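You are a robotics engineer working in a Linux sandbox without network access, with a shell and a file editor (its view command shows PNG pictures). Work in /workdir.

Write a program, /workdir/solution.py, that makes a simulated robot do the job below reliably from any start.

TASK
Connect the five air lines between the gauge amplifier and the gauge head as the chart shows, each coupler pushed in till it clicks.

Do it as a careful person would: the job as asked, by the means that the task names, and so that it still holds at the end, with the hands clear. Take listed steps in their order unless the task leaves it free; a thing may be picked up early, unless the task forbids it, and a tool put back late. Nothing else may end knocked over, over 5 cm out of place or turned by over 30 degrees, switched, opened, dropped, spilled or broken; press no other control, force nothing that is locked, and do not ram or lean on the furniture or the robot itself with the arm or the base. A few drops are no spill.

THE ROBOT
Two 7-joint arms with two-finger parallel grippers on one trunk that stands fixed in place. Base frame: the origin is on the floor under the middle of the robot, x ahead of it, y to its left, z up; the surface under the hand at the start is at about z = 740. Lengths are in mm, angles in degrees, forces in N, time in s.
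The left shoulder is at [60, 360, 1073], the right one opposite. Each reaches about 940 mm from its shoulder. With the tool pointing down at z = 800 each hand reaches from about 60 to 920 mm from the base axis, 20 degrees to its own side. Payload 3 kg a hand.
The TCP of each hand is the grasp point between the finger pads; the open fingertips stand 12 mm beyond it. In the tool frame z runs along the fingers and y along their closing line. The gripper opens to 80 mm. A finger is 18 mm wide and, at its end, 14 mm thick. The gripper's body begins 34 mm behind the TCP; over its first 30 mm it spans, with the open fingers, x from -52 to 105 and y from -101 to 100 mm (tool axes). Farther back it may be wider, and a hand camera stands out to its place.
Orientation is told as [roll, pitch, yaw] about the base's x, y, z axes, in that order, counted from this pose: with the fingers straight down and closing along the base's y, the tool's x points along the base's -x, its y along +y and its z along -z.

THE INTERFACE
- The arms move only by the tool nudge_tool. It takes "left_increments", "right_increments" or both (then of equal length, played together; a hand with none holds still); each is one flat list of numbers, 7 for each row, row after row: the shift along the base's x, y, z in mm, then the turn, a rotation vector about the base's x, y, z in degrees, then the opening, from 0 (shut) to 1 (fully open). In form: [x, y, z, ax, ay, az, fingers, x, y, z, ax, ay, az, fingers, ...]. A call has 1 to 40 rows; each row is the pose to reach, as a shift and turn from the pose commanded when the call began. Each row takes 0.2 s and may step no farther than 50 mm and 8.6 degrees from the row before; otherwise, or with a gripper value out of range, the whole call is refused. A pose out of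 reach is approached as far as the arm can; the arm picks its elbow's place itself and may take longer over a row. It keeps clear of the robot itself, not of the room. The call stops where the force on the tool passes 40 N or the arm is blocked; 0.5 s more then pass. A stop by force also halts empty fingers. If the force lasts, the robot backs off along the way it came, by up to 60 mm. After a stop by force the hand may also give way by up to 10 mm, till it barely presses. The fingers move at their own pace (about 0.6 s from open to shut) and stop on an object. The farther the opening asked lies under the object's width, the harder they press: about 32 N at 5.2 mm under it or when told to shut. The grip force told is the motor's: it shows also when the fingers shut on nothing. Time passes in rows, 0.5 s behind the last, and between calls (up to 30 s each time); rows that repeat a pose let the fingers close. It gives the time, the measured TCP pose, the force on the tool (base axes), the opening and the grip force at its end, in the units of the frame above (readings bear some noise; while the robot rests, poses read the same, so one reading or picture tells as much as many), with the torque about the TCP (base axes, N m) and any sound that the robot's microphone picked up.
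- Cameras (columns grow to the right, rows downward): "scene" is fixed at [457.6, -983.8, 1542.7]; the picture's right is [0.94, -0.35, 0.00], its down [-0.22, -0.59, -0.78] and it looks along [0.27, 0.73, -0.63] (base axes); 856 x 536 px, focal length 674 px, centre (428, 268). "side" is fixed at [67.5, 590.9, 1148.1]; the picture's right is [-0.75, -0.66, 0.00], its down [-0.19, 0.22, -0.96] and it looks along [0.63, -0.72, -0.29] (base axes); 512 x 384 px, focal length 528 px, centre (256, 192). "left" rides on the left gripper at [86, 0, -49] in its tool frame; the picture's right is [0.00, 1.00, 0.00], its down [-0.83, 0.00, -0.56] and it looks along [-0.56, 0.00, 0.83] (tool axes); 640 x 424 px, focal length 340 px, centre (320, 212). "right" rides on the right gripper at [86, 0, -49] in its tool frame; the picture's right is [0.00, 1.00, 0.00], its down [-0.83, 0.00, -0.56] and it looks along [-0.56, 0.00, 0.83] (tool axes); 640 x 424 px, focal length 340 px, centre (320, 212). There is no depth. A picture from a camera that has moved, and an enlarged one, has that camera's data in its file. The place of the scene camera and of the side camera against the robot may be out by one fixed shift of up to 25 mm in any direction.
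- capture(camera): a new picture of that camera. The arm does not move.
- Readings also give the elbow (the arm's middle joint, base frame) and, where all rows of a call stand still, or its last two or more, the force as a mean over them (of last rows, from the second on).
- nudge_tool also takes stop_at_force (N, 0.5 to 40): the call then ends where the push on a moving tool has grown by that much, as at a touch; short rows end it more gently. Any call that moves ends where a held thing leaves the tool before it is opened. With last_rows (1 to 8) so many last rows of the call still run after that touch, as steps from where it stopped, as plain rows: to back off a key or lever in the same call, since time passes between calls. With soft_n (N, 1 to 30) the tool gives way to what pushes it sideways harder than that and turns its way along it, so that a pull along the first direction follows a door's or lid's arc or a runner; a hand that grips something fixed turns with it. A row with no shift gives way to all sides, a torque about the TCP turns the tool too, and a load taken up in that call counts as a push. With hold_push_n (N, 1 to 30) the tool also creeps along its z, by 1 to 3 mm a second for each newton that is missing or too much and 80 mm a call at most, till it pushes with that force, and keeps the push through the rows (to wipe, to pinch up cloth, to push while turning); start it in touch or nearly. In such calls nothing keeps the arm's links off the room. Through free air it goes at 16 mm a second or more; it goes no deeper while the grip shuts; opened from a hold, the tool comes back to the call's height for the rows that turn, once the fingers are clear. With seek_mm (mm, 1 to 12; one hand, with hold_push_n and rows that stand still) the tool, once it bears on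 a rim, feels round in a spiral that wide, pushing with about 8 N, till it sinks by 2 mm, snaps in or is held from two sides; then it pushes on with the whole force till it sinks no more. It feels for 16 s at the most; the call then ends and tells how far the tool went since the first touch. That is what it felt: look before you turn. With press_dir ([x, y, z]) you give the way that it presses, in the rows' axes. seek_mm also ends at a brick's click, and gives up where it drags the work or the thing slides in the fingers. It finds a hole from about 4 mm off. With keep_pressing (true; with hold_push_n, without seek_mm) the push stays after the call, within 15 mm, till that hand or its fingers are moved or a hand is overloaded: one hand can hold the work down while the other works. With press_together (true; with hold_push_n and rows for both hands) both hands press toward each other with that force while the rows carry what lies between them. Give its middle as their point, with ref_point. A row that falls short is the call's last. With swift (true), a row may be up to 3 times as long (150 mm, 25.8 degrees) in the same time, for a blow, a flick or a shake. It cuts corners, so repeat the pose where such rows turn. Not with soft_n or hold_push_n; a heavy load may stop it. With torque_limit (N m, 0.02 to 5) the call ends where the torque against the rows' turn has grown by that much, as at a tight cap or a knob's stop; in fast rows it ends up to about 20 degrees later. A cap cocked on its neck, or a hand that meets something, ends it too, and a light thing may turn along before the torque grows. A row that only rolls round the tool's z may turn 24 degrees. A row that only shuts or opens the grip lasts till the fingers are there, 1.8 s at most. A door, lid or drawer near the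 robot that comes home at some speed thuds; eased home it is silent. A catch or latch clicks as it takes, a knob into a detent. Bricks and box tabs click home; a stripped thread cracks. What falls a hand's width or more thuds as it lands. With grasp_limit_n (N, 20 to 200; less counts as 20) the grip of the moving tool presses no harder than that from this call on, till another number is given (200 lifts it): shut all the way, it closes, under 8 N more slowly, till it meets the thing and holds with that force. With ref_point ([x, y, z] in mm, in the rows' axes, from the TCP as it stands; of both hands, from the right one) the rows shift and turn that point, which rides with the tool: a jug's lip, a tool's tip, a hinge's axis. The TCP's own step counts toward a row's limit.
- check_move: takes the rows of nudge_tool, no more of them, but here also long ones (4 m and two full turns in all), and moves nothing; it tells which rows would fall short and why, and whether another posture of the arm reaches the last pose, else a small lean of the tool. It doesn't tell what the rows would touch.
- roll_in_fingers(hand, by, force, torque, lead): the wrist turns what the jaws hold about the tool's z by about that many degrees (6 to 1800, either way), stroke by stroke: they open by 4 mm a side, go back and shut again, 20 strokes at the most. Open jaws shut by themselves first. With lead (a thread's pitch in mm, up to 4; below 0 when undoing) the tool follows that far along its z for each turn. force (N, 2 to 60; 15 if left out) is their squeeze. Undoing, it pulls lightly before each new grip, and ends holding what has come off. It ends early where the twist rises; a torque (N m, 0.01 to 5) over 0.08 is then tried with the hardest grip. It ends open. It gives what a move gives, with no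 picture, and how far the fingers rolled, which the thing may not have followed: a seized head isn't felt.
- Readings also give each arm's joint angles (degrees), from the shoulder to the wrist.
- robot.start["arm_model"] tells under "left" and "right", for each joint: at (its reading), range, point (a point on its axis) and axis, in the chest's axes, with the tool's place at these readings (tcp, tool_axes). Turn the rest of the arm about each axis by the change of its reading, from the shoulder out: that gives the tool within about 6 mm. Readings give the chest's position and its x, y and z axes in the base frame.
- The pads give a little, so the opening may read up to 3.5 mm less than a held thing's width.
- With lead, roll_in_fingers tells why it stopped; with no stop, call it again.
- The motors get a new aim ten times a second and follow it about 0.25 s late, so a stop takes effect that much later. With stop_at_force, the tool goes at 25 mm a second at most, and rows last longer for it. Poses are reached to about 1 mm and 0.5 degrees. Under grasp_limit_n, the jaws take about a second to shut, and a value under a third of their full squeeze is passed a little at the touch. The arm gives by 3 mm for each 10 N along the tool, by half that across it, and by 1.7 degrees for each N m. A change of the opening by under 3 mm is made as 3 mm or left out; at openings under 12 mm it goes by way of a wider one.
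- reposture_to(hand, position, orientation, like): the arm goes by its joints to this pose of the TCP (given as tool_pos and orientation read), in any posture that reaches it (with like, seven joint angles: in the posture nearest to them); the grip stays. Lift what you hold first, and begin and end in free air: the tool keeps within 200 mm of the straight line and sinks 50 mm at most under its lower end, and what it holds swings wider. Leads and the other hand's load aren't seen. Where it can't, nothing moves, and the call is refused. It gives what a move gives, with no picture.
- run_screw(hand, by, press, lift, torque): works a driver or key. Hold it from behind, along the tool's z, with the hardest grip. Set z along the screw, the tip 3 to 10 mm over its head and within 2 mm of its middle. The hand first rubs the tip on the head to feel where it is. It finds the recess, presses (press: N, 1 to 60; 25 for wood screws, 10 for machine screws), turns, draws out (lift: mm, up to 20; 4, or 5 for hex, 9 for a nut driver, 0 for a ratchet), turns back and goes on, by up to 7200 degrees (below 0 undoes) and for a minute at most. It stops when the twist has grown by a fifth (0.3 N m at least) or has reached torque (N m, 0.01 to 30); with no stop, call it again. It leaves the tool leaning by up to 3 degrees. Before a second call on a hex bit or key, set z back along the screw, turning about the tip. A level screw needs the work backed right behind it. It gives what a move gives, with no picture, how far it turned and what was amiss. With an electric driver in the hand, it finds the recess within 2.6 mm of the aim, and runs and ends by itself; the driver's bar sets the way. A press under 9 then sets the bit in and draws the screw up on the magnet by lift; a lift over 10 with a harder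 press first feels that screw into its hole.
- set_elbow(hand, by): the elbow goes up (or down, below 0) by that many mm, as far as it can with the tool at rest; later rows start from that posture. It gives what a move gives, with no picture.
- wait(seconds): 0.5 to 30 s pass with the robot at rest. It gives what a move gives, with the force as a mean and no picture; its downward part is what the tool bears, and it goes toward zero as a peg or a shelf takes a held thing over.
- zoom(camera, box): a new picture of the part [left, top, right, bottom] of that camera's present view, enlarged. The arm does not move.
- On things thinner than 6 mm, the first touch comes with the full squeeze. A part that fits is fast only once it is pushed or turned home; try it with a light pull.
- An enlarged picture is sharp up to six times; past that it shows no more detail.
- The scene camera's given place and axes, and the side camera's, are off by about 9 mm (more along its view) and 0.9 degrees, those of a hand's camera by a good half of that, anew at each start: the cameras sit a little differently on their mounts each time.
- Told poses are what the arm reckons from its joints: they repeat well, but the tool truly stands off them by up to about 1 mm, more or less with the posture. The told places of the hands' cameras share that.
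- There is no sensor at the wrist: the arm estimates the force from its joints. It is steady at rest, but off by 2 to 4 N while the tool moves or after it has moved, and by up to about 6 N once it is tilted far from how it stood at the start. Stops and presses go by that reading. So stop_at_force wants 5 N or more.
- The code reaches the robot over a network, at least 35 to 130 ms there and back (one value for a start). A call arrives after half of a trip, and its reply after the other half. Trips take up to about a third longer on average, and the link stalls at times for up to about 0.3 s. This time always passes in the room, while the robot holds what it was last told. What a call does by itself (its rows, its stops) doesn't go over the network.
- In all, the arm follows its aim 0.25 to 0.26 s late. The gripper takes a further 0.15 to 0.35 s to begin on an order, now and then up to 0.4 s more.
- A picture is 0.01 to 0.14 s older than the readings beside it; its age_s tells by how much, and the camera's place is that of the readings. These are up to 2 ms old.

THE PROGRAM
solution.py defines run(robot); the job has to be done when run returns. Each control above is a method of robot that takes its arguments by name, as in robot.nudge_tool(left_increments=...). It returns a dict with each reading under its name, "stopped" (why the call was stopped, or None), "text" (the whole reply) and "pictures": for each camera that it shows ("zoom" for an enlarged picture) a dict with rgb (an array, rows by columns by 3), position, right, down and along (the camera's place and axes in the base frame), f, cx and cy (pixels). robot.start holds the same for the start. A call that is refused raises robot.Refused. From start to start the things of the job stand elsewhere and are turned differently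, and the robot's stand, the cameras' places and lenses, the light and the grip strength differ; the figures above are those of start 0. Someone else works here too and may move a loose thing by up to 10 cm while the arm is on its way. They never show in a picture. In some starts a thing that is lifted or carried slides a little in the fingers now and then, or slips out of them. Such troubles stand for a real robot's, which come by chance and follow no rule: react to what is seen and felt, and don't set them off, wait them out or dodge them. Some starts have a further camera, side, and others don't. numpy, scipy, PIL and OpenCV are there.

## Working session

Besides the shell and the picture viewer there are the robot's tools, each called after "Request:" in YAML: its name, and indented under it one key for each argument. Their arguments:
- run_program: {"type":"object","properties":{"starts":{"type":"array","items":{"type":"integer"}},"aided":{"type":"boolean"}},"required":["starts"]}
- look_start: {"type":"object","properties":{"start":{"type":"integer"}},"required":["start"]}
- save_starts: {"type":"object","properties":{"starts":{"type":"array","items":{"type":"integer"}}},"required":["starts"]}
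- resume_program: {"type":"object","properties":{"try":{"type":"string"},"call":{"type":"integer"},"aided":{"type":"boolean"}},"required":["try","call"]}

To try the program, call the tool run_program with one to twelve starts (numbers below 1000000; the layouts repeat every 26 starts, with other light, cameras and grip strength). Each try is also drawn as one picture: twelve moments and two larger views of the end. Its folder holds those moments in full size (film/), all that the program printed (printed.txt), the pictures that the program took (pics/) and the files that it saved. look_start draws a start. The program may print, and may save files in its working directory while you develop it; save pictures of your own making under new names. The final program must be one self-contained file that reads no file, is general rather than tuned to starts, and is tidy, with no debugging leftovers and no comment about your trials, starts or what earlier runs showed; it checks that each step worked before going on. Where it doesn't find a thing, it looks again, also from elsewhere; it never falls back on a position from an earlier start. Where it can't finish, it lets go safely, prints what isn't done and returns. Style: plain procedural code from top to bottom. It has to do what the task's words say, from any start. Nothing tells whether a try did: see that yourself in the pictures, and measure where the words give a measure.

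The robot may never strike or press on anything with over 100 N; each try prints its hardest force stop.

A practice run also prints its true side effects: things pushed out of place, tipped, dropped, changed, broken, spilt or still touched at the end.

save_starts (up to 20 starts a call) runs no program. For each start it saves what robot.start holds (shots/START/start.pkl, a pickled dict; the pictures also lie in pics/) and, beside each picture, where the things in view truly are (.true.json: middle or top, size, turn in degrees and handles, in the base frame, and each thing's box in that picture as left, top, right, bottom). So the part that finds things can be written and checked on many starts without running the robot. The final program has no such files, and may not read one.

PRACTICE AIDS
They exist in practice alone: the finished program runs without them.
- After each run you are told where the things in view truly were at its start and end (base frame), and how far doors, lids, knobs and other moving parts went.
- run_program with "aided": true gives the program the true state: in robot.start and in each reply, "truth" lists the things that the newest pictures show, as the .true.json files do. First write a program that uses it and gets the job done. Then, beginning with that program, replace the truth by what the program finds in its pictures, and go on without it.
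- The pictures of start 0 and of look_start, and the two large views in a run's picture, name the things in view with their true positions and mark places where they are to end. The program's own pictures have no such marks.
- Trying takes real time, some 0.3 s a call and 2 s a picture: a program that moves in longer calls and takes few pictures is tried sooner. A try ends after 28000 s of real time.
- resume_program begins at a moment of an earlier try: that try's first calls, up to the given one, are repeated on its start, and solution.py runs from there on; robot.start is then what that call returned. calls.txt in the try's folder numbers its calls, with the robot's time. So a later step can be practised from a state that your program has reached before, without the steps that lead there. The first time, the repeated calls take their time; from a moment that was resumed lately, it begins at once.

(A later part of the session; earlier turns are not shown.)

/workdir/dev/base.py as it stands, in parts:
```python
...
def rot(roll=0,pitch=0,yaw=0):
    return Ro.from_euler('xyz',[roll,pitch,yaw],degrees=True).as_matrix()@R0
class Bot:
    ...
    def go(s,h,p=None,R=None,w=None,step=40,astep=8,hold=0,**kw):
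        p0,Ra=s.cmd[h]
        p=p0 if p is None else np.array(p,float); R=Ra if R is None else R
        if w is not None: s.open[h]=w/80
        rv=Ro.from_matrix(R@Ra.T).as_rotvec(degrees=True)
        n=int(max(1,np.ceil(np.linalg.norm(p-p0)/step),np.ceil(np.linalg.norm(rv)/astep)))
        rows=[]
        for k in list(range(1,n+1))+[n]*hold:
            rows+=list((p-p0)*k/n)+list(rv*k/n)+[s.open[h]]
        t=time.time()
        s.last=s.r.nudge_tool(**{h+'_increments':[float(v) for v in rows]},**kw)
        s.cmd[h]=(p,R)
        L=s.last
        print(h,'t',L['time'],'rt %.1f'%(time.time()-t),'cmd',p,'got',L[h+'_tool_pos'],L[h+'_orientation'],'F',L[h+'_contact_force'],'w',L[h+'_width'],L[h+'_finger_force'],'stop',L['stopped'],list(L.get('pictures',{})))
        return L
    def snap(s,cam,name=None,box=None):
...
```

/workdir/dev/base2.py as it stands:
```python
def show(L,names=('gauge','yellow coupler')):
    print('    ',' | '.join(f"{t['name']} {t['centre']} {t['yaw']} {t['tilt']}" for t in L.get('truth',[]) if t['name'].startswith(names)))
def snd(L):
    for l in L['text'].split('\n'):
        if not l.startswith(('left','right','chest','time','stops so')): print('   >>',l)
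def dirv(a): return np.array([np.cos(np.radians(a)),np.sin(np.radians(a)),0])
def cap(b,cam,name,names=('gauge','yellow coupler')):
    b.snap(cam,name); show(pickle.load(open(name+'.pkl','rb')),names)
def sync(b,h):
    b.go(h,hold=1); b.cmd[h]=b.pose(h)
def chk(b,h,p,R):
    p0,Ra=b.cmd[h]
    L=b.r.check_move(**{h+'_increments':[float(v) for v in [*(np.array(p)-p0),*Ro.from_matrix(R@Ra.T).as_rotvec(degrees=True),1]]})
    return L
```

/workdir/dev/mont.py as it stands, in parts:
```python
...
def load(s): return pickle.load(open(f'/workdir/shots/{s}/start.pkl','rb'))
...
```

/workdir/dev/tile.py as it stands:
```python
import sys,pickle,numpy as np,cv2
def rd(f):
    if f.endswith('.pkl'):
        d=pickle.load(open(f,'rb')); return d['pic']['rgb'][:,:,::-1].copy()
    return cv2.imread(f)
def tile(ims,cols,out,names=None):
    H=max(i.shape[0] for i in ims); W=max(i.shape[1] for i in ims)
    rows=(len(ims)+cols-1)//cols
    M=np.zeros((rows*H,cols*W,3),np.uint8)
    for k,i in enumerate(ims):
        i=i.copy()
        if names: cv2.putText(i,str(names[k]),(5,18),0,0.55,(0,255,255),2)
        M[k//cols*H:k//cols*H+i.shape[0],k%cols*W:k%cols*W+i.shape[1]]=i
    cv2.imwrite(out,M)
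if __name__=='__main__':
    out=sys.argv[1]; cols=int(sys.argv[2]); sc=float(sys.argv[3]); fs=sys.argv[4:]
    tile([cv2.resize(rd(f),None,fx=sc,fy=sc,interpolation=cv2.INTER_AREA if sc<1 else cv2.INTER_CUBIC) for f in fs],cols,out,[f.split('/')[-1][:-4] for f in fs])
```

Request:
run_program:
  starts: [7,15,19]
  aided: true

```text
start 7: the program ran to its end; ended at 25 s after 21 calls; force stops 0; side effects: none; picture: runs/006_start7/film.png
truly, at the start (base frame, mm): blue air line middle [654.0, 46.0, 744.0]; blue coupler middle [703.0, 318.0, 747.0], turned 169.0 degrees; blue coupler middle [604.0, -225.0, 747.0], turned 169.0 degrees; red air line middle [475.0, -55.0, 743.0]; red coupler middle [468.0, 223.0, 747.0], turned -179.0 degrees; red coupler middle [482.0, -333.0, 747.0], turned -179.0 degrees; yellow air line middle [737.0, -88.0, 743.0]; yellow coupler middle [722.0, 189.0, 747.0], turned 176.0 degrees; yellow coupler middle [780.0, -361.0, 747.0], turned -172.0 degrees; green air line middle [632.0, -98.0, 743.0]; green coupler middle [642.0, 178.0, 747.0], turned 173.0 degrees; green coupler middle [625.0, -374.0, 747.0], turned 178.0 degrees; white air line middle [631.0, -109.0, 744.0]; white coupler middle [569.0, 161.0, 747.0], turned -167.0 degrees; white coupler middle [695.0, -380.0, 747.0], turned -167.0 degrees; gauge amplifier middle [802.0, 95.0, 820.0], turned -93.0 degrees
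truly, at the end (base frame, mm): blue air line middle [654.0, 46.0, 744.0]; blue coupler middle [703.0, 318.0, 747.0], turned 169.0 degrees; blue coupler middle [604.0, -225.0, 747.0], turned 169.0 degrees; red air line middle [475.0, -55.0, 743.0]; red coupler middle [468.0, 223.0, 747.0], turned -179.0 degrees; red coupler middle [482.0, -333.0, 747.0], turned -179.0 degrees; yellow air line middle [737.0, -88.0, 743.0]; yellow coupler middle [722.0, 189.0, 747.0], turned 176.0 degrees; yellow coupler middle [780.0, -361.0, 748.0], turned -173.0 degrees; green air line middle [632.0, -98.0, 743.0]; green coupler middle [642.0, 178.0, 747.0], turned 173.0 degrees; green coupler middle [624.0, -375.0, 747.0], turned -179.0 degrees; white air line middle [632.0, -109.0, 744.0]; white coupler middle [569.0, 161.0, 747.0], turned -167.0 degrees; white coupler middle [696.0, -380.0, 747.0], turned -167.0 degrees; gauge head middle [790.0, -166.0, 798.0], turned -92.0 degrees
80.0, -361.0, 748.0] -173.0 90 | gauge head [790.0, -166.0, 798.0] -92.0 1
right t 16.2 rt 2.6 cmd [ 678.89 -353.08  766.5 ] got [678.5, -352.7, 766.4] [0.0, -8.1, -82.0] F [0.8, -0.5, 0.3] w 0.0 22.9 stop None []
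     yellow coupler [722.0, 189.0, 747.0] 176.0 90 | yellow coupler [780.0, -361.0, 748.0] -173.0 90 | gauge head [790.0, -166.0, 798.0] -92.0 1
right t 17.7 rt 1.0 cmd [ 658.89 -353.08  766.5 ] got [659.4, -353.1, 766.6] [0.0, -8.1, -82.1] F [1.0, -0.5, 0.6] w 0.0 22.3 stop None []
     yellow coupler [722.0, 189.0, 747.0] 176.0 90 | yellow coupler [780.0, -361.0, 748.0] -173.0 90 | gauge head [790.0, -166.0, 798.0] -92.0 1
right t 19.1 rt 1.2 cmd [ 638.89 -353.08  766.5 ] got [639.5, -352.9, 766.7] [0.0, -8.1, -82.1] F [1.3, -1.6, 1.0] w 0.0 22.5 stop None []
     yellow coupler [722.0, 189.0, 747.0] 176.0 90 | yellow coupler [780.0, -361.0, 748.0] -173.0 90 | gauge head [790.0, -166.0, 798.0] -92.0 1
     yellow coupler [722.0, 189.0, 747.0] 176.0 90 | yellow coupler [780.0, -361.0, 748.0] -173.0 90 | gauge head [790.0, -166.0, 798.0] -92.0 1
right t 20.7 rt 2.4 cmd [ 618.89 -353.08  766.5 ] got [619.1, -353.2, 766.9] [0.0, -8.0, -82.1] F [0.9, -2.2, 1.0] w 0.0 21.6 stop None []
     yellow coupler [722.0, 189.0, 747.0] 176.0 90 | yellow coupler [780.0, -361.0, 748.0] -173.0 90 | gauge head [790.0, -166.0, 798.0] -92.0 1
right t 22.1 rt 1.5 cmd [ 598.89 -353.08  766.5 ] got [599.1, -353.3, 766.8] [0.0, -8.1, -82.1] F [1.2, -1.0, 0.8] w 0.0 22.7 stop None []
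     yellow coupler [722.0, 189.0, 747.0] 176.0 90 | yellow coupler [780.0, -361.0, 748.0] -173.0 90 | gauge head [790.0, -166.0, 798.0] -92.0 1
right t 23.5 rt 0.7 cmd [ 578.89 -353.08  766.5 ] got [579.5, -353.5, 766.7] [0.0, -8.1, -82.1] F [2.1, -1.1, -0.1] w 0.0 22.6 stop None []
     yellow coupler [722.0, 189.0, 747.0] 176.0 90 | yellow coupler [780.0, -361.0, 748.0] -173.0 90 | gauge head [790.0, -166.0, 798.0] -92.0 1
right t 24.9 rt 0.9 cmd [ 558.89 -353.08  766.5 ] got [559.0, -353.1, 766.3] [0.0, -8.0, -82.1] F [1.3, -0.9, -0.5] w 0.0 22.6 stop None []
     yellow coupler [722.0, 189.0, 747.0] 176.0 90 | yellow coupler [780.0, -361.0, 748.0] -173.0 90 | gauge head [790.0, -166.0, 798.0] -92.0 1
     yellow coupler [722.0, 189.0, 747.0] 176.0 90 | yellow coupler [780.0, -361.0, 748.0] -173.0 90 | gauge head [790.0, -166.0, 798.0] -92.0 1
     yellow coupler [722.0, 189.0, 747.0] 176.0 90 | yellow coupler [780.0, -361.0, 748.0] -173.0 90 | gauge head [790.0, -166.0, 798.0] -92.0 1

start 15: the program ran to its end; ended at 23 s after 21 calls; force stops 0; side effects: air yellow a is still touched; picture: runs/006_start15/film.png
truly, at the start (base frame, mm): blue air line middle [622.0, 70.0, 743.0]; blue coupler middle [620.0, 348.0, 747.0], turned -180.0 degrees; blue coupler middle [636.0, -207.0, 747.0], turned -172.0 degrees; red air line middle [514.0, 70.0, 743.0]; red coupler middle [543.0, 347.0, 747.0], turned 173.0 degrees; red coupler middle [485.0, -206.0, 747.0], turned 174.0 degrees; yellow air line middle [737.0, 94.0, 743.0]; yellow coupler middle [802.0, 365.0, 747.0], turned 165.0 degrees; yellow coupler middle [675.0, -177.0, 747.0], turned 169.0 degrees; green air line middle [578.0, -72.0, 743.0]; green coupler middle [513.0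, 196.0, 749.0], turned -176.0 degrees; green coupler middle [642.0, -341.0, 747.0], turned -171.0 degrees; white air line middle [597.0, -58.0, 745.0]; white coupler middle [601.0, 215.0, 747.0], turned -170.0 degrees; white coupler middle [560.0, -330.0, 747.0], turned 175.0 degrees; gauge head middle [825.0, -135.0, 795.0], turned -90.0 degrees
truly, at the end (base frame, mm): blue air line middle [618.0, 71.0, 743.0]; blue coupler middle [593.0, 347.0, 748.0], turned -169.0 degrees; blue coupler middle [635.0, -207.0, 747.0], turned -172.0 degrees; red air line middle [514.0, 70.0, 743.0]; red coupler middle [543.0, 347.0, 747.0], turned 173.0 degrees; red coupler middle [485.0, -206.0, 747.0], turned 174.0 degrees; yellow air line middle [689.0, 121.0, 747.0]; yellow coupler middle [587.0, 360.0, 762.0], turned 165.0 degrees; yellow coupler middle [684.0, -137.0, 748.0], turned 166.0 degrees; green air line middle [578.0, -72.0, 743.0]; green coupler middle [513.0, 196.0, 749.0], turned -176.0 degrees; green coupler middle [642.0, -341.0, 747.0], turned -171.0 degrees; white air line middle [597.0, -58.0, 745.0]; white coupler middle [601.0, 215.0, 748.0], turned -170.0 degrees; white coupler middle [560.0, -330.0, 747.0], turned 175.0 degrees; gauge head middle [825.0, -135.0, 795.0], turned -90.0 degrees
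7.0, 747.0] 169.0 90 | gauge amplifier [817.0, 124.0, 822.0] -80.0 2
left t 15.1 rt 3.7 cmd [699.93 357.27 766.5 ] got [705.0, 349.5, 769.1] [-0.8, -7.8, 75.3] F [10.9, -16.1, -4.6] w 13.7 38.1 stop None []
     yellow coupler [707.0, 357.0, 762.0] 165.0 90 | yellow coupler [676.0, -176.0, 748.0] 168.0 90 | gauge amplifier [817.0, 124.0, 822.0] -80.0 2
left t 16.4 rt 3.8 cmd [679.93 357.27 766.5 ] got [684.8, 349.9, 768.0] [-0.7, -7.9, 75.2] F [12.2, -14.5, -2.5] w 13.7 38.6 stop None []
     yellow coupler [687.0, 357.0, 761.0] 165.0 90 | yellow coupler [677.0, -170.0, 748.0] 168.0 90 | gauge amplifier [817.0, 124.0, 822.0] -80.0 2
left t 17.8 rt 3.9 cmd [659.93 357.27 766.5 ] got [665.0, 350.5, 768.4] [-0.7, -7.9, 75.3] F [13.1, -13.6, -2.7] w 13.7 38.3 stop None []
     yellow coupler [667.0, 358.0, 761.0] 165.0 90 | yellow coupler [678.0, -163.0, 748.0] 168.0 90 | gauge amplifier [817.0, 124.0, 822.0] -80.0 2
     yellow coupler [667.0, 358.0, 761.0] 165.0 90 | yellow coupler [678.0, -163.0, 748.0] 168.0 90 | gauge amplifier [817.0, 124.0, 822.0] -80.0 2
left t 19.2 rt 4.1 cmd [639.93 357.27 766.5 ] got [645.0, 351.6, 769.0] [-0.8, -7.9, 75.4] F [12.5, -11.8, -3.1] w 13.7 37.9 stop None []
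     yellow coupler [647.0, 359.0, 762.0] 165.0 90 | yellow coupler [680.0, -156.0, 748.0] 168.0 90 | gauge amplifier [817.0, 124.0, 822.0] -80.0 2
left t 20.6 rt 5.1 cmd [619.93 357.27 766.5 ] got [625.2, 351.9, 769.5] [-0.8, -7.9, 75.3] F [12.8, -11.7, 0.1] w 13.7 38.0 stop None []
     yellow coupler [627.0, 359.0, 762.0] 165.0 90 | yellow coupler [681.0, -149.0, 748.0] 167.0 90 | gauge amplifier [817.0, 124.0, 822.0] -80.0 2
left t 22.0 rt 5.4 cmd [599.93 357.27 766.5 ] got [605.1, 352.1, 769.6] [-0.8, -7.9, 75.3] F [12.5, -11.8, 0.7] w 13.7 37.8 stop None []
     yellow coupler [607.0, 359.0, 762.0] 165.0 90 | yellow coupler [682.0, -143.0, 748.0] 167.0 90 | gauge amplifier [817.0, 124.0, 822.0] -80.0 1
left t 23.3 rt 5.4 cmd [579.93 357.27 766.5 ] got [584.3, 352.5, 769.7] [-0.6, -7.9, 75.3] F [9.3, -10.6, -0.3] w 13.7 38.1 stop None []
     yellow coupler [587.0, 360.0, 762.0] 165.0 90 | yellow coupler [684.0, -137.0, 748.0] 166.0 90 | gauge head [825.0, -135.0, 795.0] -90.0 0
     yellow coupler [587.0, 360.0, 762.0] 165.0 90 | yellow coupler [684.0, -137.0, 748.0] 166.0 90 | gauge head [825.0, -135.0, 795.0] -90.0 0
     yellow coupler [587.0, 360.0, 762.0] 165.0 90 | yellow coupler [684.0, -137.0, 748.0] 166.0 90 | gauge head [825.0, -135.0, 795.0] -90.0 0

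start 19: the program ran to its end; ended at 24 s after 21 calls; force stops 0; side effects: none; picture: runs/006_start19/film.png
truly, at the start (base frame, mm): blue air line middle [655.0, -26.0, 743.0]; blue coupler middle [707.0, 247.0, 747.0], turned 171.0 degrees; blue coupler middle [605.0, -300.0, 747.0], turned 169.0 degrees; red air line middle [491.0, -114.0, 743.0]; red coupler middle [498.0, 164.0, 747.0], turned 179.0 degrees; red coupler middle [484.0, -392.0, 747.0], turned 179.0 degrees; yellow air line middle [692.0, -183.0, 743.0]; yellow coupler middle [659.0, 94.0, 748.0], turned -178.0 degrees; yellow coupler middle [724.0, -459.0, 747.0], turned -174.0 degrees; green air line middle [564.0, -213.0, 743.0]; green coupler middle [551.0, 65.0, 747.0], turned -177.0 degrees; green coupler middle [578.0, -490.0, 747.0], turned -177.0 degrees; white air line middle [585.0, -23.0, 743.0]; white coupler middle [608.0, 254.0, 747.0], turned 175.0 degrees; white coupler middle [539.0, -296.0, 748.0], turned 159.0 degrees; gauge head middle [788.0, -235.0, 797.0], turned -91.0 degrees
truly, at the end (base frame, mm): blue air line middle [655.0, -26.0, 743.0]; blue coupler middle [707.0, 247.0, 747.0], turned 171.0 degrees; blue coupler middle [605.0, -300.0, 747.0], turned 169.0 degrees; red air line middle [491.0, -114.0, 743.0]; red coupler middle [498.0, 164.0, 747.0], turned 179.0 degrees; red coupler middle [484.0, -392.0, 747.0], turned 179.0 degrees; yellow air line middle [692.0, -183.0, 743.0]; yellow coupler middle [659.0, 94.0, 748.0], turned -178.0 degrees; yellow coupler middle [729.0, -459.0, 748.0], turned -171.0 degrees; green air line middle [564.0, -213.0, 743.0]; green coupler middle [551.0, 65.0, 747.0], turned -177.0 degrees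; green coupler middle [578.0, -490.0, 747.0], turned -177.0 degrees; white air line middle [585.0, -23.0, 743.0]; white coupler middle [608.0, 254.0, 747.0], turned 175.0 degrees; white coupler middle [539.0, -296.0, 748.0], turned 159.0 degrees; gauge head middle [789.0, -235.0, 797.0], turned -91.0 degrees
29.0, -459.0, 748.0] -171.0 90 | gauge head [789.0, -235.0, 797.0] -91.0 1
right t 15.9 rt 0.7 cmd [ 623.16 -451.04  766.5 ] got [623.5, -451.5, 766.9] [0.1, -8.0, -83.9] F [3.4, -0.3, -0.2] w 0.0 30.3 stop None []
     yellow coupler [659.0, 94.0, 748.0] -178.0 90 | yellow coupler [729.0, -459.0, 748.0] -171.0 90 | gauge head [789.0, -235.0, 797.0] -91.0 1
right t 17.3 rt 0.7 cmd [ 603.16 -451.04  766.5 ] got [603.2, -451.1, 766.2] [0.1, -8.0, -83.9] F [2.4, 0.4, 0.1] w 0.0 30.4 stop None []
     yellow coupler [659.0, 94.0, 748.0] -178.0 90 | yellow coupler [729.0, -459.0, 748.0] -171.0 90 | gauge head [789.0, -235.0, 797.0] -91.0 1
right t 18.7 rt 0.8 cmd [ 583.16 -451.04  766.5 ] got [582.8, -450.9, 766.4] [0.1, -8.0, -83.9] F [2.2, 0.0, -0.4] w 0.0 30.6 stop None []
     yellow coupler [659.0, 94.0, 748.0] -178.0 90 | yellow coupler [729.0, -459.0, 748.0] -171.0 90 | gauge head [789.0, -235.0, 797.0] -91.0 1
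     yellow coupler [659.0, 94.0, 748.0] -178.0 90 | yellow coupler [729.0, -459.0, 748.0] -171.0 90 | gauge head [789.0, -235.0, 797.0] -91.0 1
right t 20.1 rt 0.7 cmd [ 563.16 -451.04  766.5 ] got [563.2, -451.2, 766.6] [0.1, -8.0, -83.9] F [1.8, -0.7, 0.0] w 0.0 30.4 stop None []
     yellow coupler [659.0, 94.0, 748.0] -178.0 90 | yellow coupler [729.0, -459.0, 748.0] -171.0 90 | gauge head [789.0, -235.0, 797.0] -91.0 1
right t 21.5 rt 0.6 cmd [ 543.16 -451.04  766.5 ] got [542.9, -451.2, 766.5] [0.1, -8.0, -83.9] F [1.1, -0.7, 0.0] w 0.0 30.6 stop None []
     yellow coupler [659.0, 94.0, 748.0] -178.0 90 | yellow coupler [729.0, -459.0, 748.0] -171.0 90 | gauge head [789.0, -235.0, 797.0] -91.0 1
right t 22.9 rt 0.7 cmd [ 523.16 -451.04  766.5 ] got [523.2, -451.0, 766.4] [0.1, -8.0, -83.9] F [2.1, -0.6, -2.6] w 0.0 30.3 stop None []
     yellow coupler [659.0, 94.0, 748.0] -178.0 90 | yellow coupler [729.0, -459.0, 748.0] -171.0 90 | gauge head [789.0, -235.0, 797.0] -91.0 1
right t 24.3 rt 0.8 cmd [ 503.16 -451.04  766.5 ] got [503.0, -451.0, 766.7] [0.1, -8.0, -83.9] F [0.5, -1.4, -2.6] w 0.0 30.4 stop None []
     yellow coupler [659.0, 94.0, 748.0] -178.0 90 | yellow coupler [729.0, -459.0, 748.0] -171.0 90 | gauge head [789.0, -235.0, 797.0] -91.0 1
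     yellow coupler [659.0, 94.0, 748.0] -178.0 90 | yellow coupler [729.0, -459.0, 748.0] -171.0 90 | gauge head [789.0, -235.0, 797.0] -91.0 1
     yellow coupler [659.0, 94.0, 748.0] -178.0 90 | yellow coupler [729.0, -459.0, 748.0] -171.0 90 | gauge head [789.0, -235.0, 797.0] -91.0 1
```

```bash
cd /workdir; for s in 7 19 15; do head -14 runs/006_start$s/printed.txt | grep -v '^  ' | cut -c1-150; done; python3 dev/tile.py dev/v/a.png 3 0.8 runs/006_start7/a[03].pkl runs/006_start19/a[03].pkl runs/006_start15/a[08].pkl
```

```text
right t 2.8 rt 1.4 cmd [ 778.89 -353.08  914.5 ] got [779.6, -352.8, 914.4] [0.0, -7.8, -82.1] F [0.1, -1.8, 0.1] w 30.4 0.1 stop None []
right t 4.3 rt 0.7 cmd [ 778.89 -353.08  794.5 ] got [779.0, -353.5, 794.0] [0.0, -7.9, -81.8] F [-0.1, -1.4, 1.2] w 30.4 0.2 stop None []
right t 5.9 rt 1.5 cmd [ 778.89 -353.08  754.5 ] got [780.4, -351.7, 763.8] [0.4, -5.5, -81.4] F [-3.8, -1.0, 16.2] w 30.4 0.1 stop None []
right t 8.0 rt 4.0 cmd [ 778.89 -353.08  754.5 ] got [782.7, -351.1, 767.3] [0.7, -7.3, -82.1] F [0.2, 0.0, 20.0] w 0.0 21.7 stop None []
right t 9.0 rt 2.3 cmd [ 778.89 -353.08  766.5 ] got [779.2, -352.2, 768.0] [0.1, -7.8, -82.2] F [1.6, -0.2, 2.7] w 0.0 22.3 stop None []
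right t 10.4 rt 2.2 cmd [ 758.89 -353.08  766.5 ] got [759.8, -353.1, 767.9] [-0.1, -7.5, -82.5] F [2.9, -1.7, 4.2] w 0.0 22.5 stop None []
right t 11.8 rt 1.6 cmd [ 738.89 -353.08  766.5 ] got [739.3, -353.2, 768.1] [-0.1, -7.3, -82.5] F [3.0, -1.0, 5.0] w 0.0 22.1 stop None []
right t 13.3 rt 2.0 cmd [ 718.89 -353.08  766.5 ] got [719.0, -353.5, 768.1] [-0.1, -7.2, -82.6] F [3.9, -1.8, 5.7] w 0.0 22.1 stop None []
right t 14.8 rt 2.6 cmd [ 698.89 -353.08  766.5 ] got [698.7, -353.0, 765.7] [-0.1, -8.0, -82.1] F [1.8, -1.4, -0.5] w 0.0 22.8 stop None []
right t 3.0 rt 1.6 cmd [ 723.16 -451.04  914.5 ] got [723.3, -451.2, 914.2] [0.0, -7.7, -83.8] F [0.0, -1.0, -0.5] w 29.7 0.1 stop None []
right t 4.2 rt 0.6 cmd [ 723.16 -451.04  794.5 ] got [723.5, -451.1, 795.1] [0.2, -7.8, -83.8] F [0.4, -1.1, -0.5] w 29.7 0.1 stop None []
right t 5.8 rt 1.7 cmd [ 723.16 -451.04  754.5 ] got [724.4, -450.0, 763.3] [0.8, -5.6, -83.5] F [-3.6, -1.0, 14.9] w 29.7 0.0 stop None []
right t 8.0 rt 2.7 cmd [ 723.16 -451.04  754.5 ] got [727.2, -450.8, 767.1] [0.8, -7.5, -83.9] F [-0.4, -0.5, 21.0] w 0.0 30.4 stop None []
right t 9.0 rt 1.8 cmd [ 723.16 -451.04  766.5 ] got [723.5, -450.6, 767.5] [0.2, -7.8, -83.9] F [2.2, -1.1, 1.6] w 0.0 29.5 stop None []
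right t 10.3 rt 2.6 cmd [ 703.16 -451.04  766.5 ] got [702.9, -451.3, 767.6] [0.2, -7.8, -83.9] F [0.8, -1.5, 3.1] w 0.0 30.0 stop None []
right t 11.7 rt 1.6 cmd [ 683.16 -451.04  766.5 ] got [683.5, -451.4, 766.1] [0.1, -8.0, -83.9] F [2.1, -0.1, 0.5] w 0.0 30.6 stop None []
right t 13.1 rt 0.9 cmd [ 663.16 -451.04  766.5 ] got [662.9, -451.4, 766.8] [0.1, -8.0, -83.9] F [1.3, -1.3, 0.7] w 0.0 30.7 stop None []
right t 14.6 rt 0.7 cmd [ 643.16 -451.04  766.5 ] got [643.2, -451.0, 766.5] [0.1, -8.0, -83.9] F [1.0, -1.5, -1.3] w 0.0 30.4 stop None []
left t 2.6 rt 1.3 cmd [799.93 357.27 914.5 ] got [799.5, 356.2, 914.7] [0.2, -8.0, 75.1] F [0.4, 1.1, -2.3] w 30.4 0.0 stop None []
left t 3.8 rt 0.6 cmd [799.93 357.27 794.5 ] got [800.8, 357.4, 794.8] [-0.1, -8.0, 75.0] F [-1.3, 0.0, 0.6] w 30.4 0.0 stop None []
left t 5.3 rt 0.7 cmd [799.93 357.27 754.5 ] got [799.9, 357.4, 754.6] [0.0, -8.0, 75.0] F [-0.2, 0.4, -0.2] w 30.4 0.0 stop None []
left t 7.3 rt 1.8 cmd [799.93 357.27 754.5 ] got [799.9, 357.4, 754.5] [0.0, -8.0, 75.0] F [-0.1, 0.5, -0.4] w 13.7 38.0 stop None []
left t 8.2 rt 1.5 cmd [799.93 357.27 766.5 ] got [799.9, 356.7, 765.9] [0.0, -8.0, 75.0] F [-0.6, 0.2, -2.1] w 13.7 37.6 stop None []
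left t 9.6 rt 2.7 cmd [779.93 357.27 766.5 ] got [779.4, 357.2, 766.0] [0.0, -8.0, 75.0] F [0.9, 1.4, 0.0] w 13.7 38.2 stop None []
left t 10.9 rt 3.4 cmd [759.93 357.27 766.5 ] got [759.9, 356.1, 766.4] [-0.1, -8.0, 75.1] F [1.1, -1.1, -0.4] w 13.7 37.9 stop None []
left t 12.3 rt 3.7 cmd [739.93 357.27 766.5 ] got [741.0, 353.4, 766.7] [-0.2, -7.9, 75.2] F [2.9, -7.6, -2.6] w 13.7 38.1 stop None []
left t 13.8 rt 3.1 cmd [719.93 357.27 766.5 ] got [723.7, 350.5, 768.1] [-0.6, -7.8, 75.2] F [10.0, -13.3, -3.0] w 13.7 38.4 stop None []
```

View /workdir/dev/v/a.png

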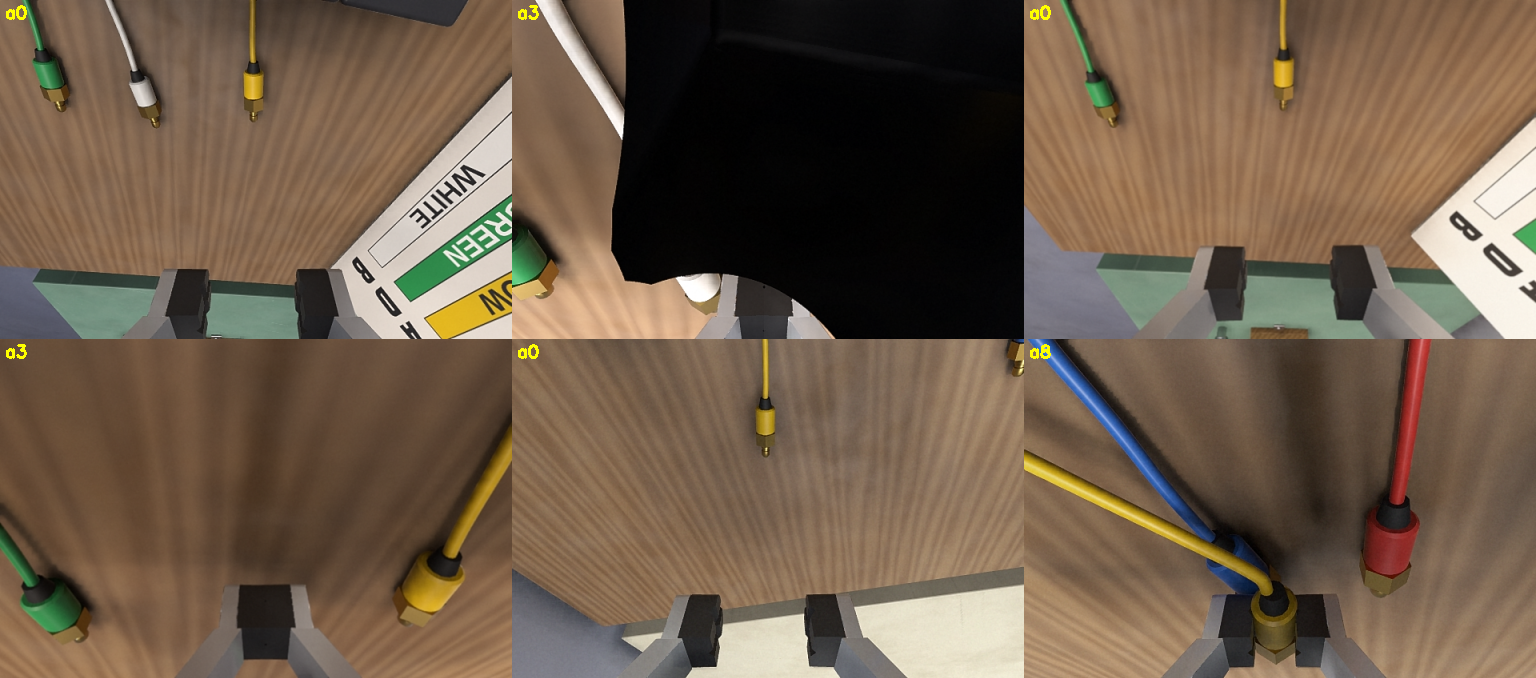

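```bash
cd /workdir; cat > dev/rg.py <<'EOF'
import numpy as np, cv2
def find_rings(rgb, lo=3, hi=60):
    im=cv2.GaussianBlur(rgb.astype(np.float32),(0,0),0.7)
    tot=im.sum(2)
    y=(im[...,0]+im[...,1]-2*im[...,2])/(tot+90)
    found=[]
    for th in np.arange(0.04,0.44,0.03):
        cs,_=cv2.findContours((y>th).astype(np.uint8),cv2.RETR_LIST,cv2.CHAIN_APPROX_NONE)
        for c in cs:
            if not 5*lo<len(c)<7*hi or cv2.contourArea(c,True)>0: continue
            (u,v),(a,b),ang=cv2.fitEllipse(c)
            if not (lo<a/2 and b/2<hi and a>0.35*b): continue
            t=np.radians(ang); A=np.array([[np.cos(t),np.sin(t)],[-np.sin(t),np.cos(t)]])
            q=(c[:,0]-[u,v])@A.T/[a/2,b/2]
            err=np.std(np.hypot(*q.T))*a/2
            if err>0.36+0.008*a: continue
            s=np.linspace(0,2*np.pi,16,endpoint=False)
            circ=(np.c_[np.cos(s)*a/2,np.sin(s)*b/2])@A
            at=lambda img,k: cv2.remap(img,(u+k*circ[:,0])[None].astype(np.float32),(v+k*circ[:,1])[None].astype(np.float32),cv2.INTER_LINEAR,borderMode=cv2.BORDER_REPLICATE)[0]
            if np.mean(at(tot,0.1))>0.8*np.median(at(tot,0.72)): continue
            gain=np.median(at(y,0.72))-np.median(at(y,1.45))
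            if gain<0.1: continue
            mid=abs(th-(np.median(at(y,0.72))+np.median(at(y,1.45)))/2)
            found.append((mid,u,v,b+1,np.median(at(tot,1.45))/np.median(at(tot,0.72))))
    out=[]
    for f in sorted(found):
        if all(np.hypot(f[1]-o[0],f[2]-o[1])>f[3]/3 for o in out): out.append(f[1:])
    return np.array(out).reshape(-1,4)
EOF
python3 - <<'EOF'
import sys,time; sys.path.insert(0,'/workdir/dev')
from rg import *; from mont import load; from tile import tile
ims=[]
for s in range(40):
    d=load(s)['pictures']; n=[]
    for h in ('left','right'):
        t=time.time(); r=find_rings(d[h]['rgb']); n.append(len(r))
        im=d[h]['rgb'][:,:,::-1].copy()
        for u,v,b,k in r: cv2.circle(im,(int(u),int(v)),int(b/2+3),(0,0,255) if k<0.8 else (0,255,0),1)
        if s in (5,7,9,14,21,28): ims.append(im)
    print(s,n,end='; ')
print(time.time()-t)
tile(ims,3,'/workdir/dev/v/a.png')
EOF
```

```text
0 [6, 10]; 1 [2, 9]; 2 [6, 9]; 3 [7, 5]; 4 [8, 8]; 5 [5, 5]; 6 [6, 10]; 7 [8, 8]; 8 [9, 9]; 9 [7, 9]; 10 [9, 8]; 11 [5, 9]; 12 [5, 4]; 13 [10, 10]; 14 [10, 10]; 15 [8, 8]; 16 [8, 7]; 17 [5, 7]; 18 [5, 7]; 19 [7, 7]; 20 [9, 7]; 21 [9, 8]; 22 [8, 10]; 23 [9, 10]; 24 [6, 8]; 25 [5, 6]; 26 [7, 7]; 27 [4, 10]; 28 [6, 8]; 29 [8, 5]; 30 [9, 9]; 31 [5, 5]; 32 [8, 10]; 33 [9, 9]; 34 [7, 10]; 35 [6, 10]; 36 [6, 5]; 37 [6, 7]; 38 [5, 6]; 39 [10, 7]; 0.02711319923400879
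```

View /workdir/dev/v/a.png

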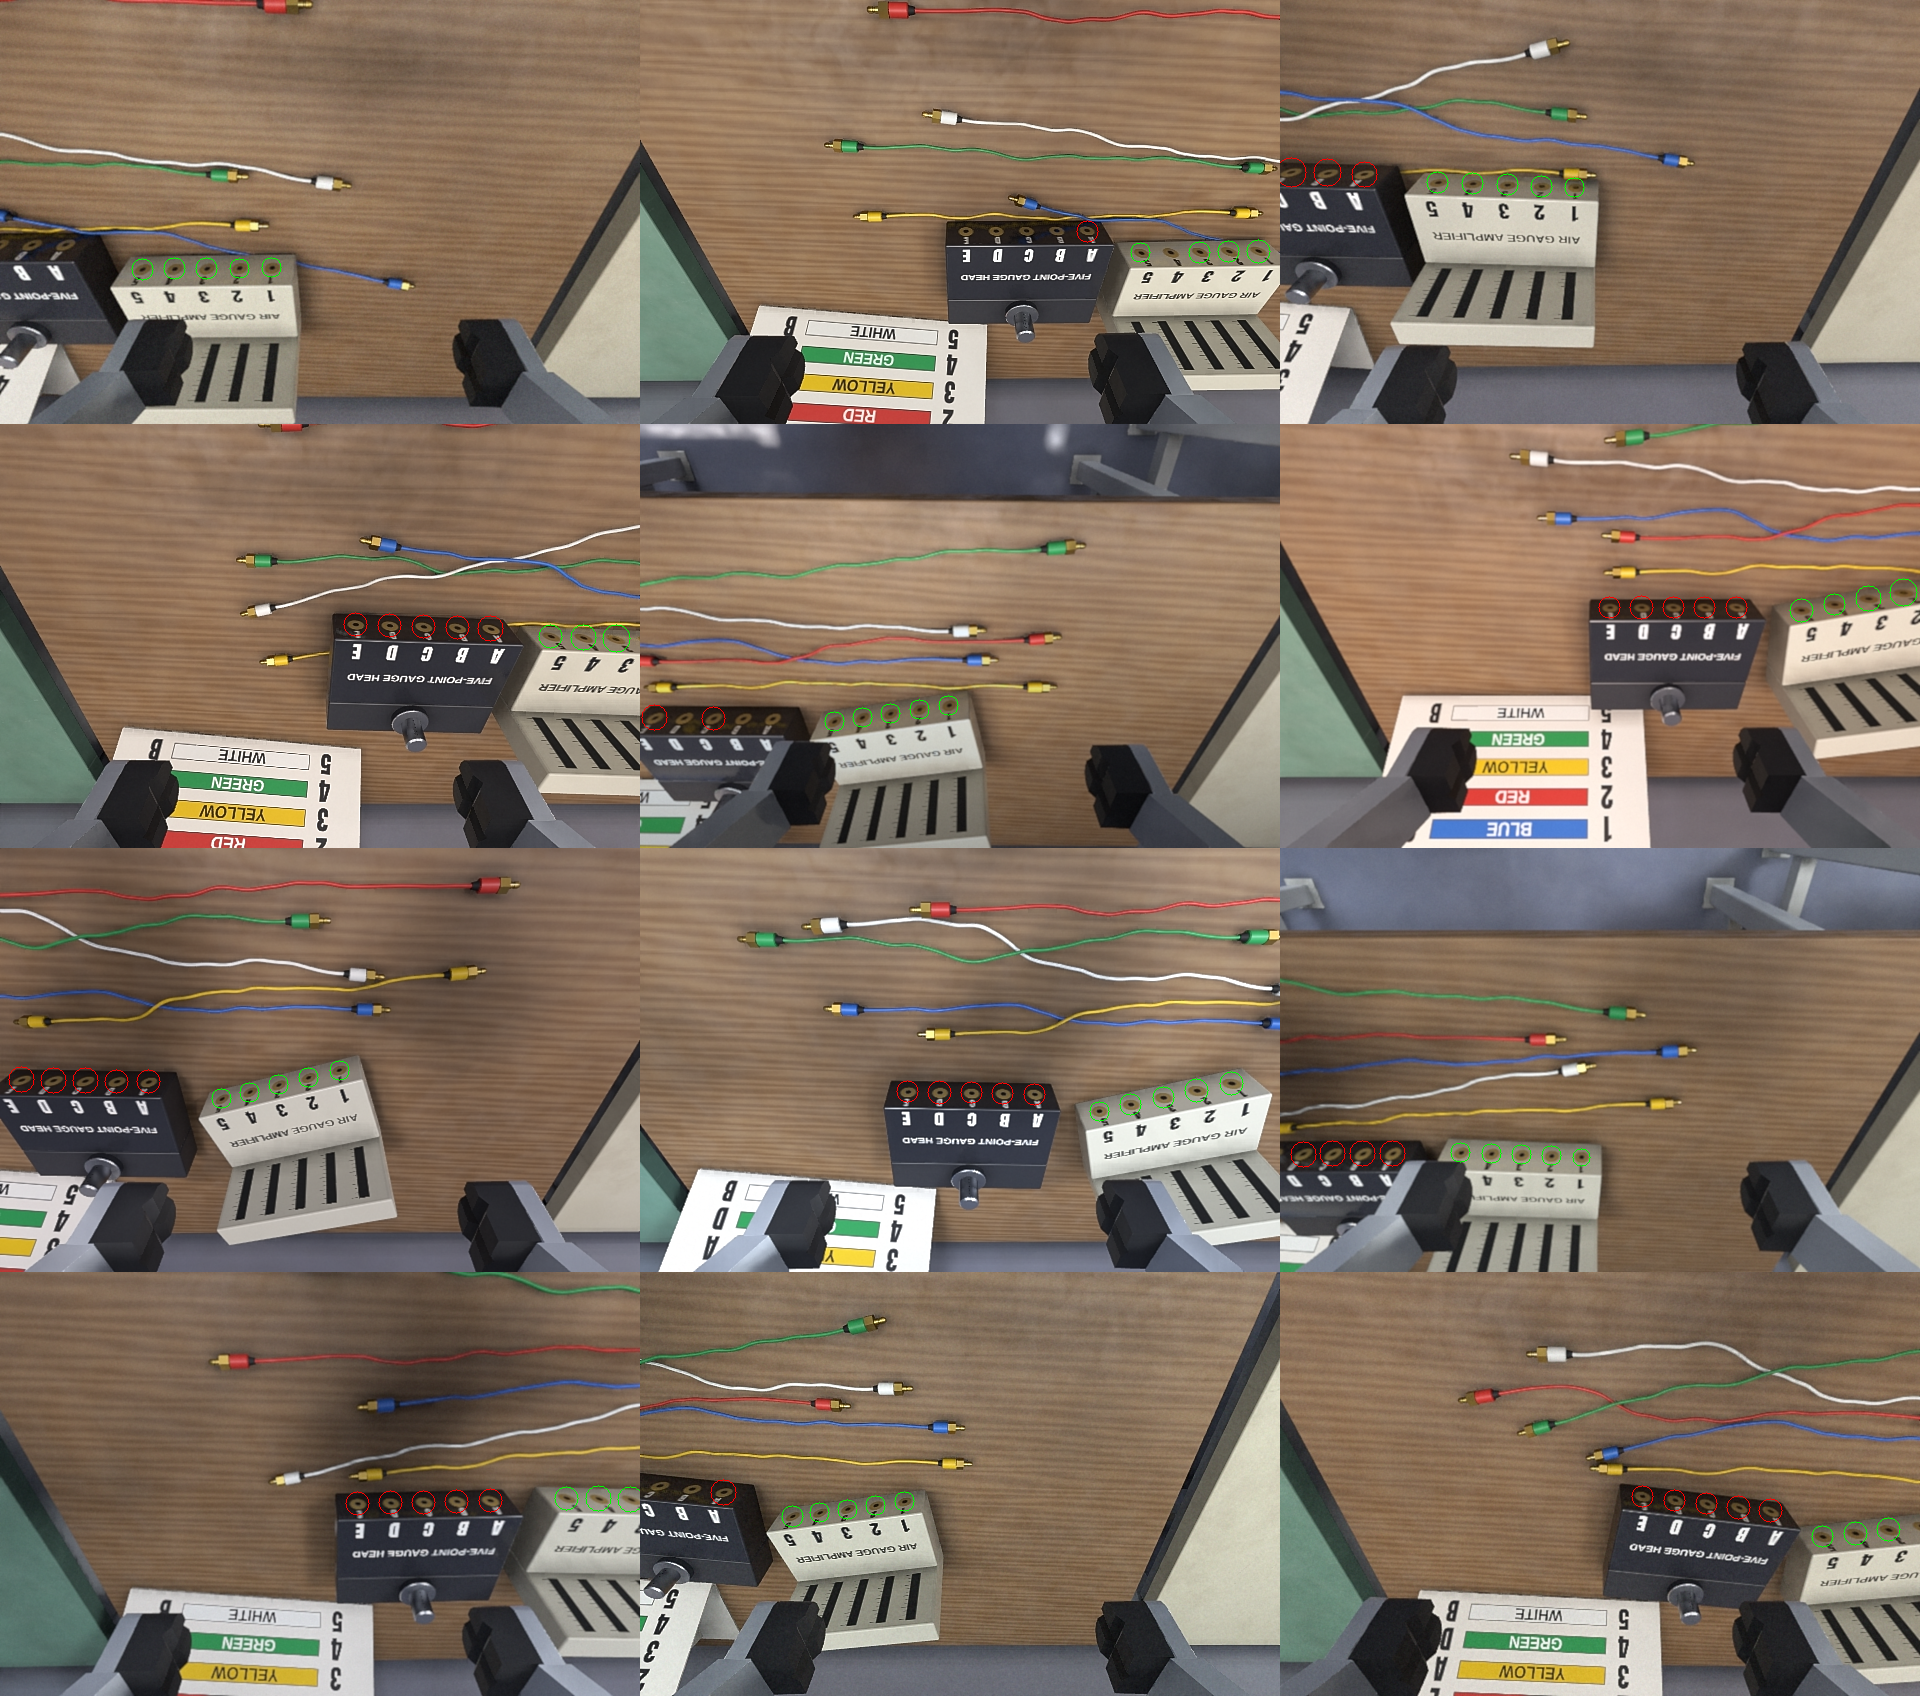

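```bash
cd /workdir; cat > dev/e5.py <<'EOF'
def ray(pic,u,v): return pic['along']+pic['right']*(u+.5-pic['cx'])/pic['f']+pic['down']*(v+.5-pic['cy'])/pic['f']
def onz(pic,u,v,z):
    d=ray(pic,u,v); return pic['position']+d*(z-pic['position'][2])/d[2]
def viewpose(T,R,dist,below=-4):
    a=np.radians(34+below); d=R@np.array([-np.sin(a),0,np.cos(a)])
    return T-dist*d-R@np.array([86,0,-49.])
def run(robot):
    b=Bot(robot)
    b.go('left',[560,170,1000],rot(0,-12,0),step=48); b.go('right',[560,-200,1000],rot(0,-12,0),step=48)
    pts={'left':[],'right':[]}
    for h in pts:
        p=b.snap(h,h[0]+'A'); 
        for u,v,d,k in find_rings(p['rgb']): pts['right' if k<0.8 else 'left'].append(onz(p,u,v,768))
    b.go('left',[560,270,1060],rot(0,12,0),step=48); b.snap('left','lL')
    b.go('right',[560,-300,1060],rot(0,12,0),step=48); b.snap('right','rL')
    b.go('right',[600,-330,1020],rot(0,-28,-22),step=48); b.snap('right','rC')
    for h,o,s in (('left','right',1),('right','left',-1)):
        b.go(o,[500,-400*s,1050],rot(),step=48)
        P=np.array(pts[h]); F=(P[np.argmax(P[:,1])]+P[np.argmin(P[:,1])])/2
        for k,(R,d) in enumerate(((rot(0,-22,0),190),(rot(0,-8,40),210),(rot(0,-8,-40),210),(rot(0,0,0),210))):
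            p=viewpose(F,R,d); b.go(h,p,R,step=48); b.snap(h,h[0]+'V%d'%k)
        b.go(h,[560,300*s,950],rot(),w=20,step=48); b.snap(h,h[0]+'F')
        b.go(h,[500,400*s,1050],rot(),w=80,step=48)
EOF
sed -i "s/^        print(h,'t'/        if L['stopped'] or np.linalg.norm(L[h+'_tool_pos']-p)>2 or VERB: print(h,'t'/" dev/base.py
(echo VERB=0; cat dev/base.py dev/base2.py dev/rg.py dev/e5.py) > solution.py
```

```text
(no output)
```

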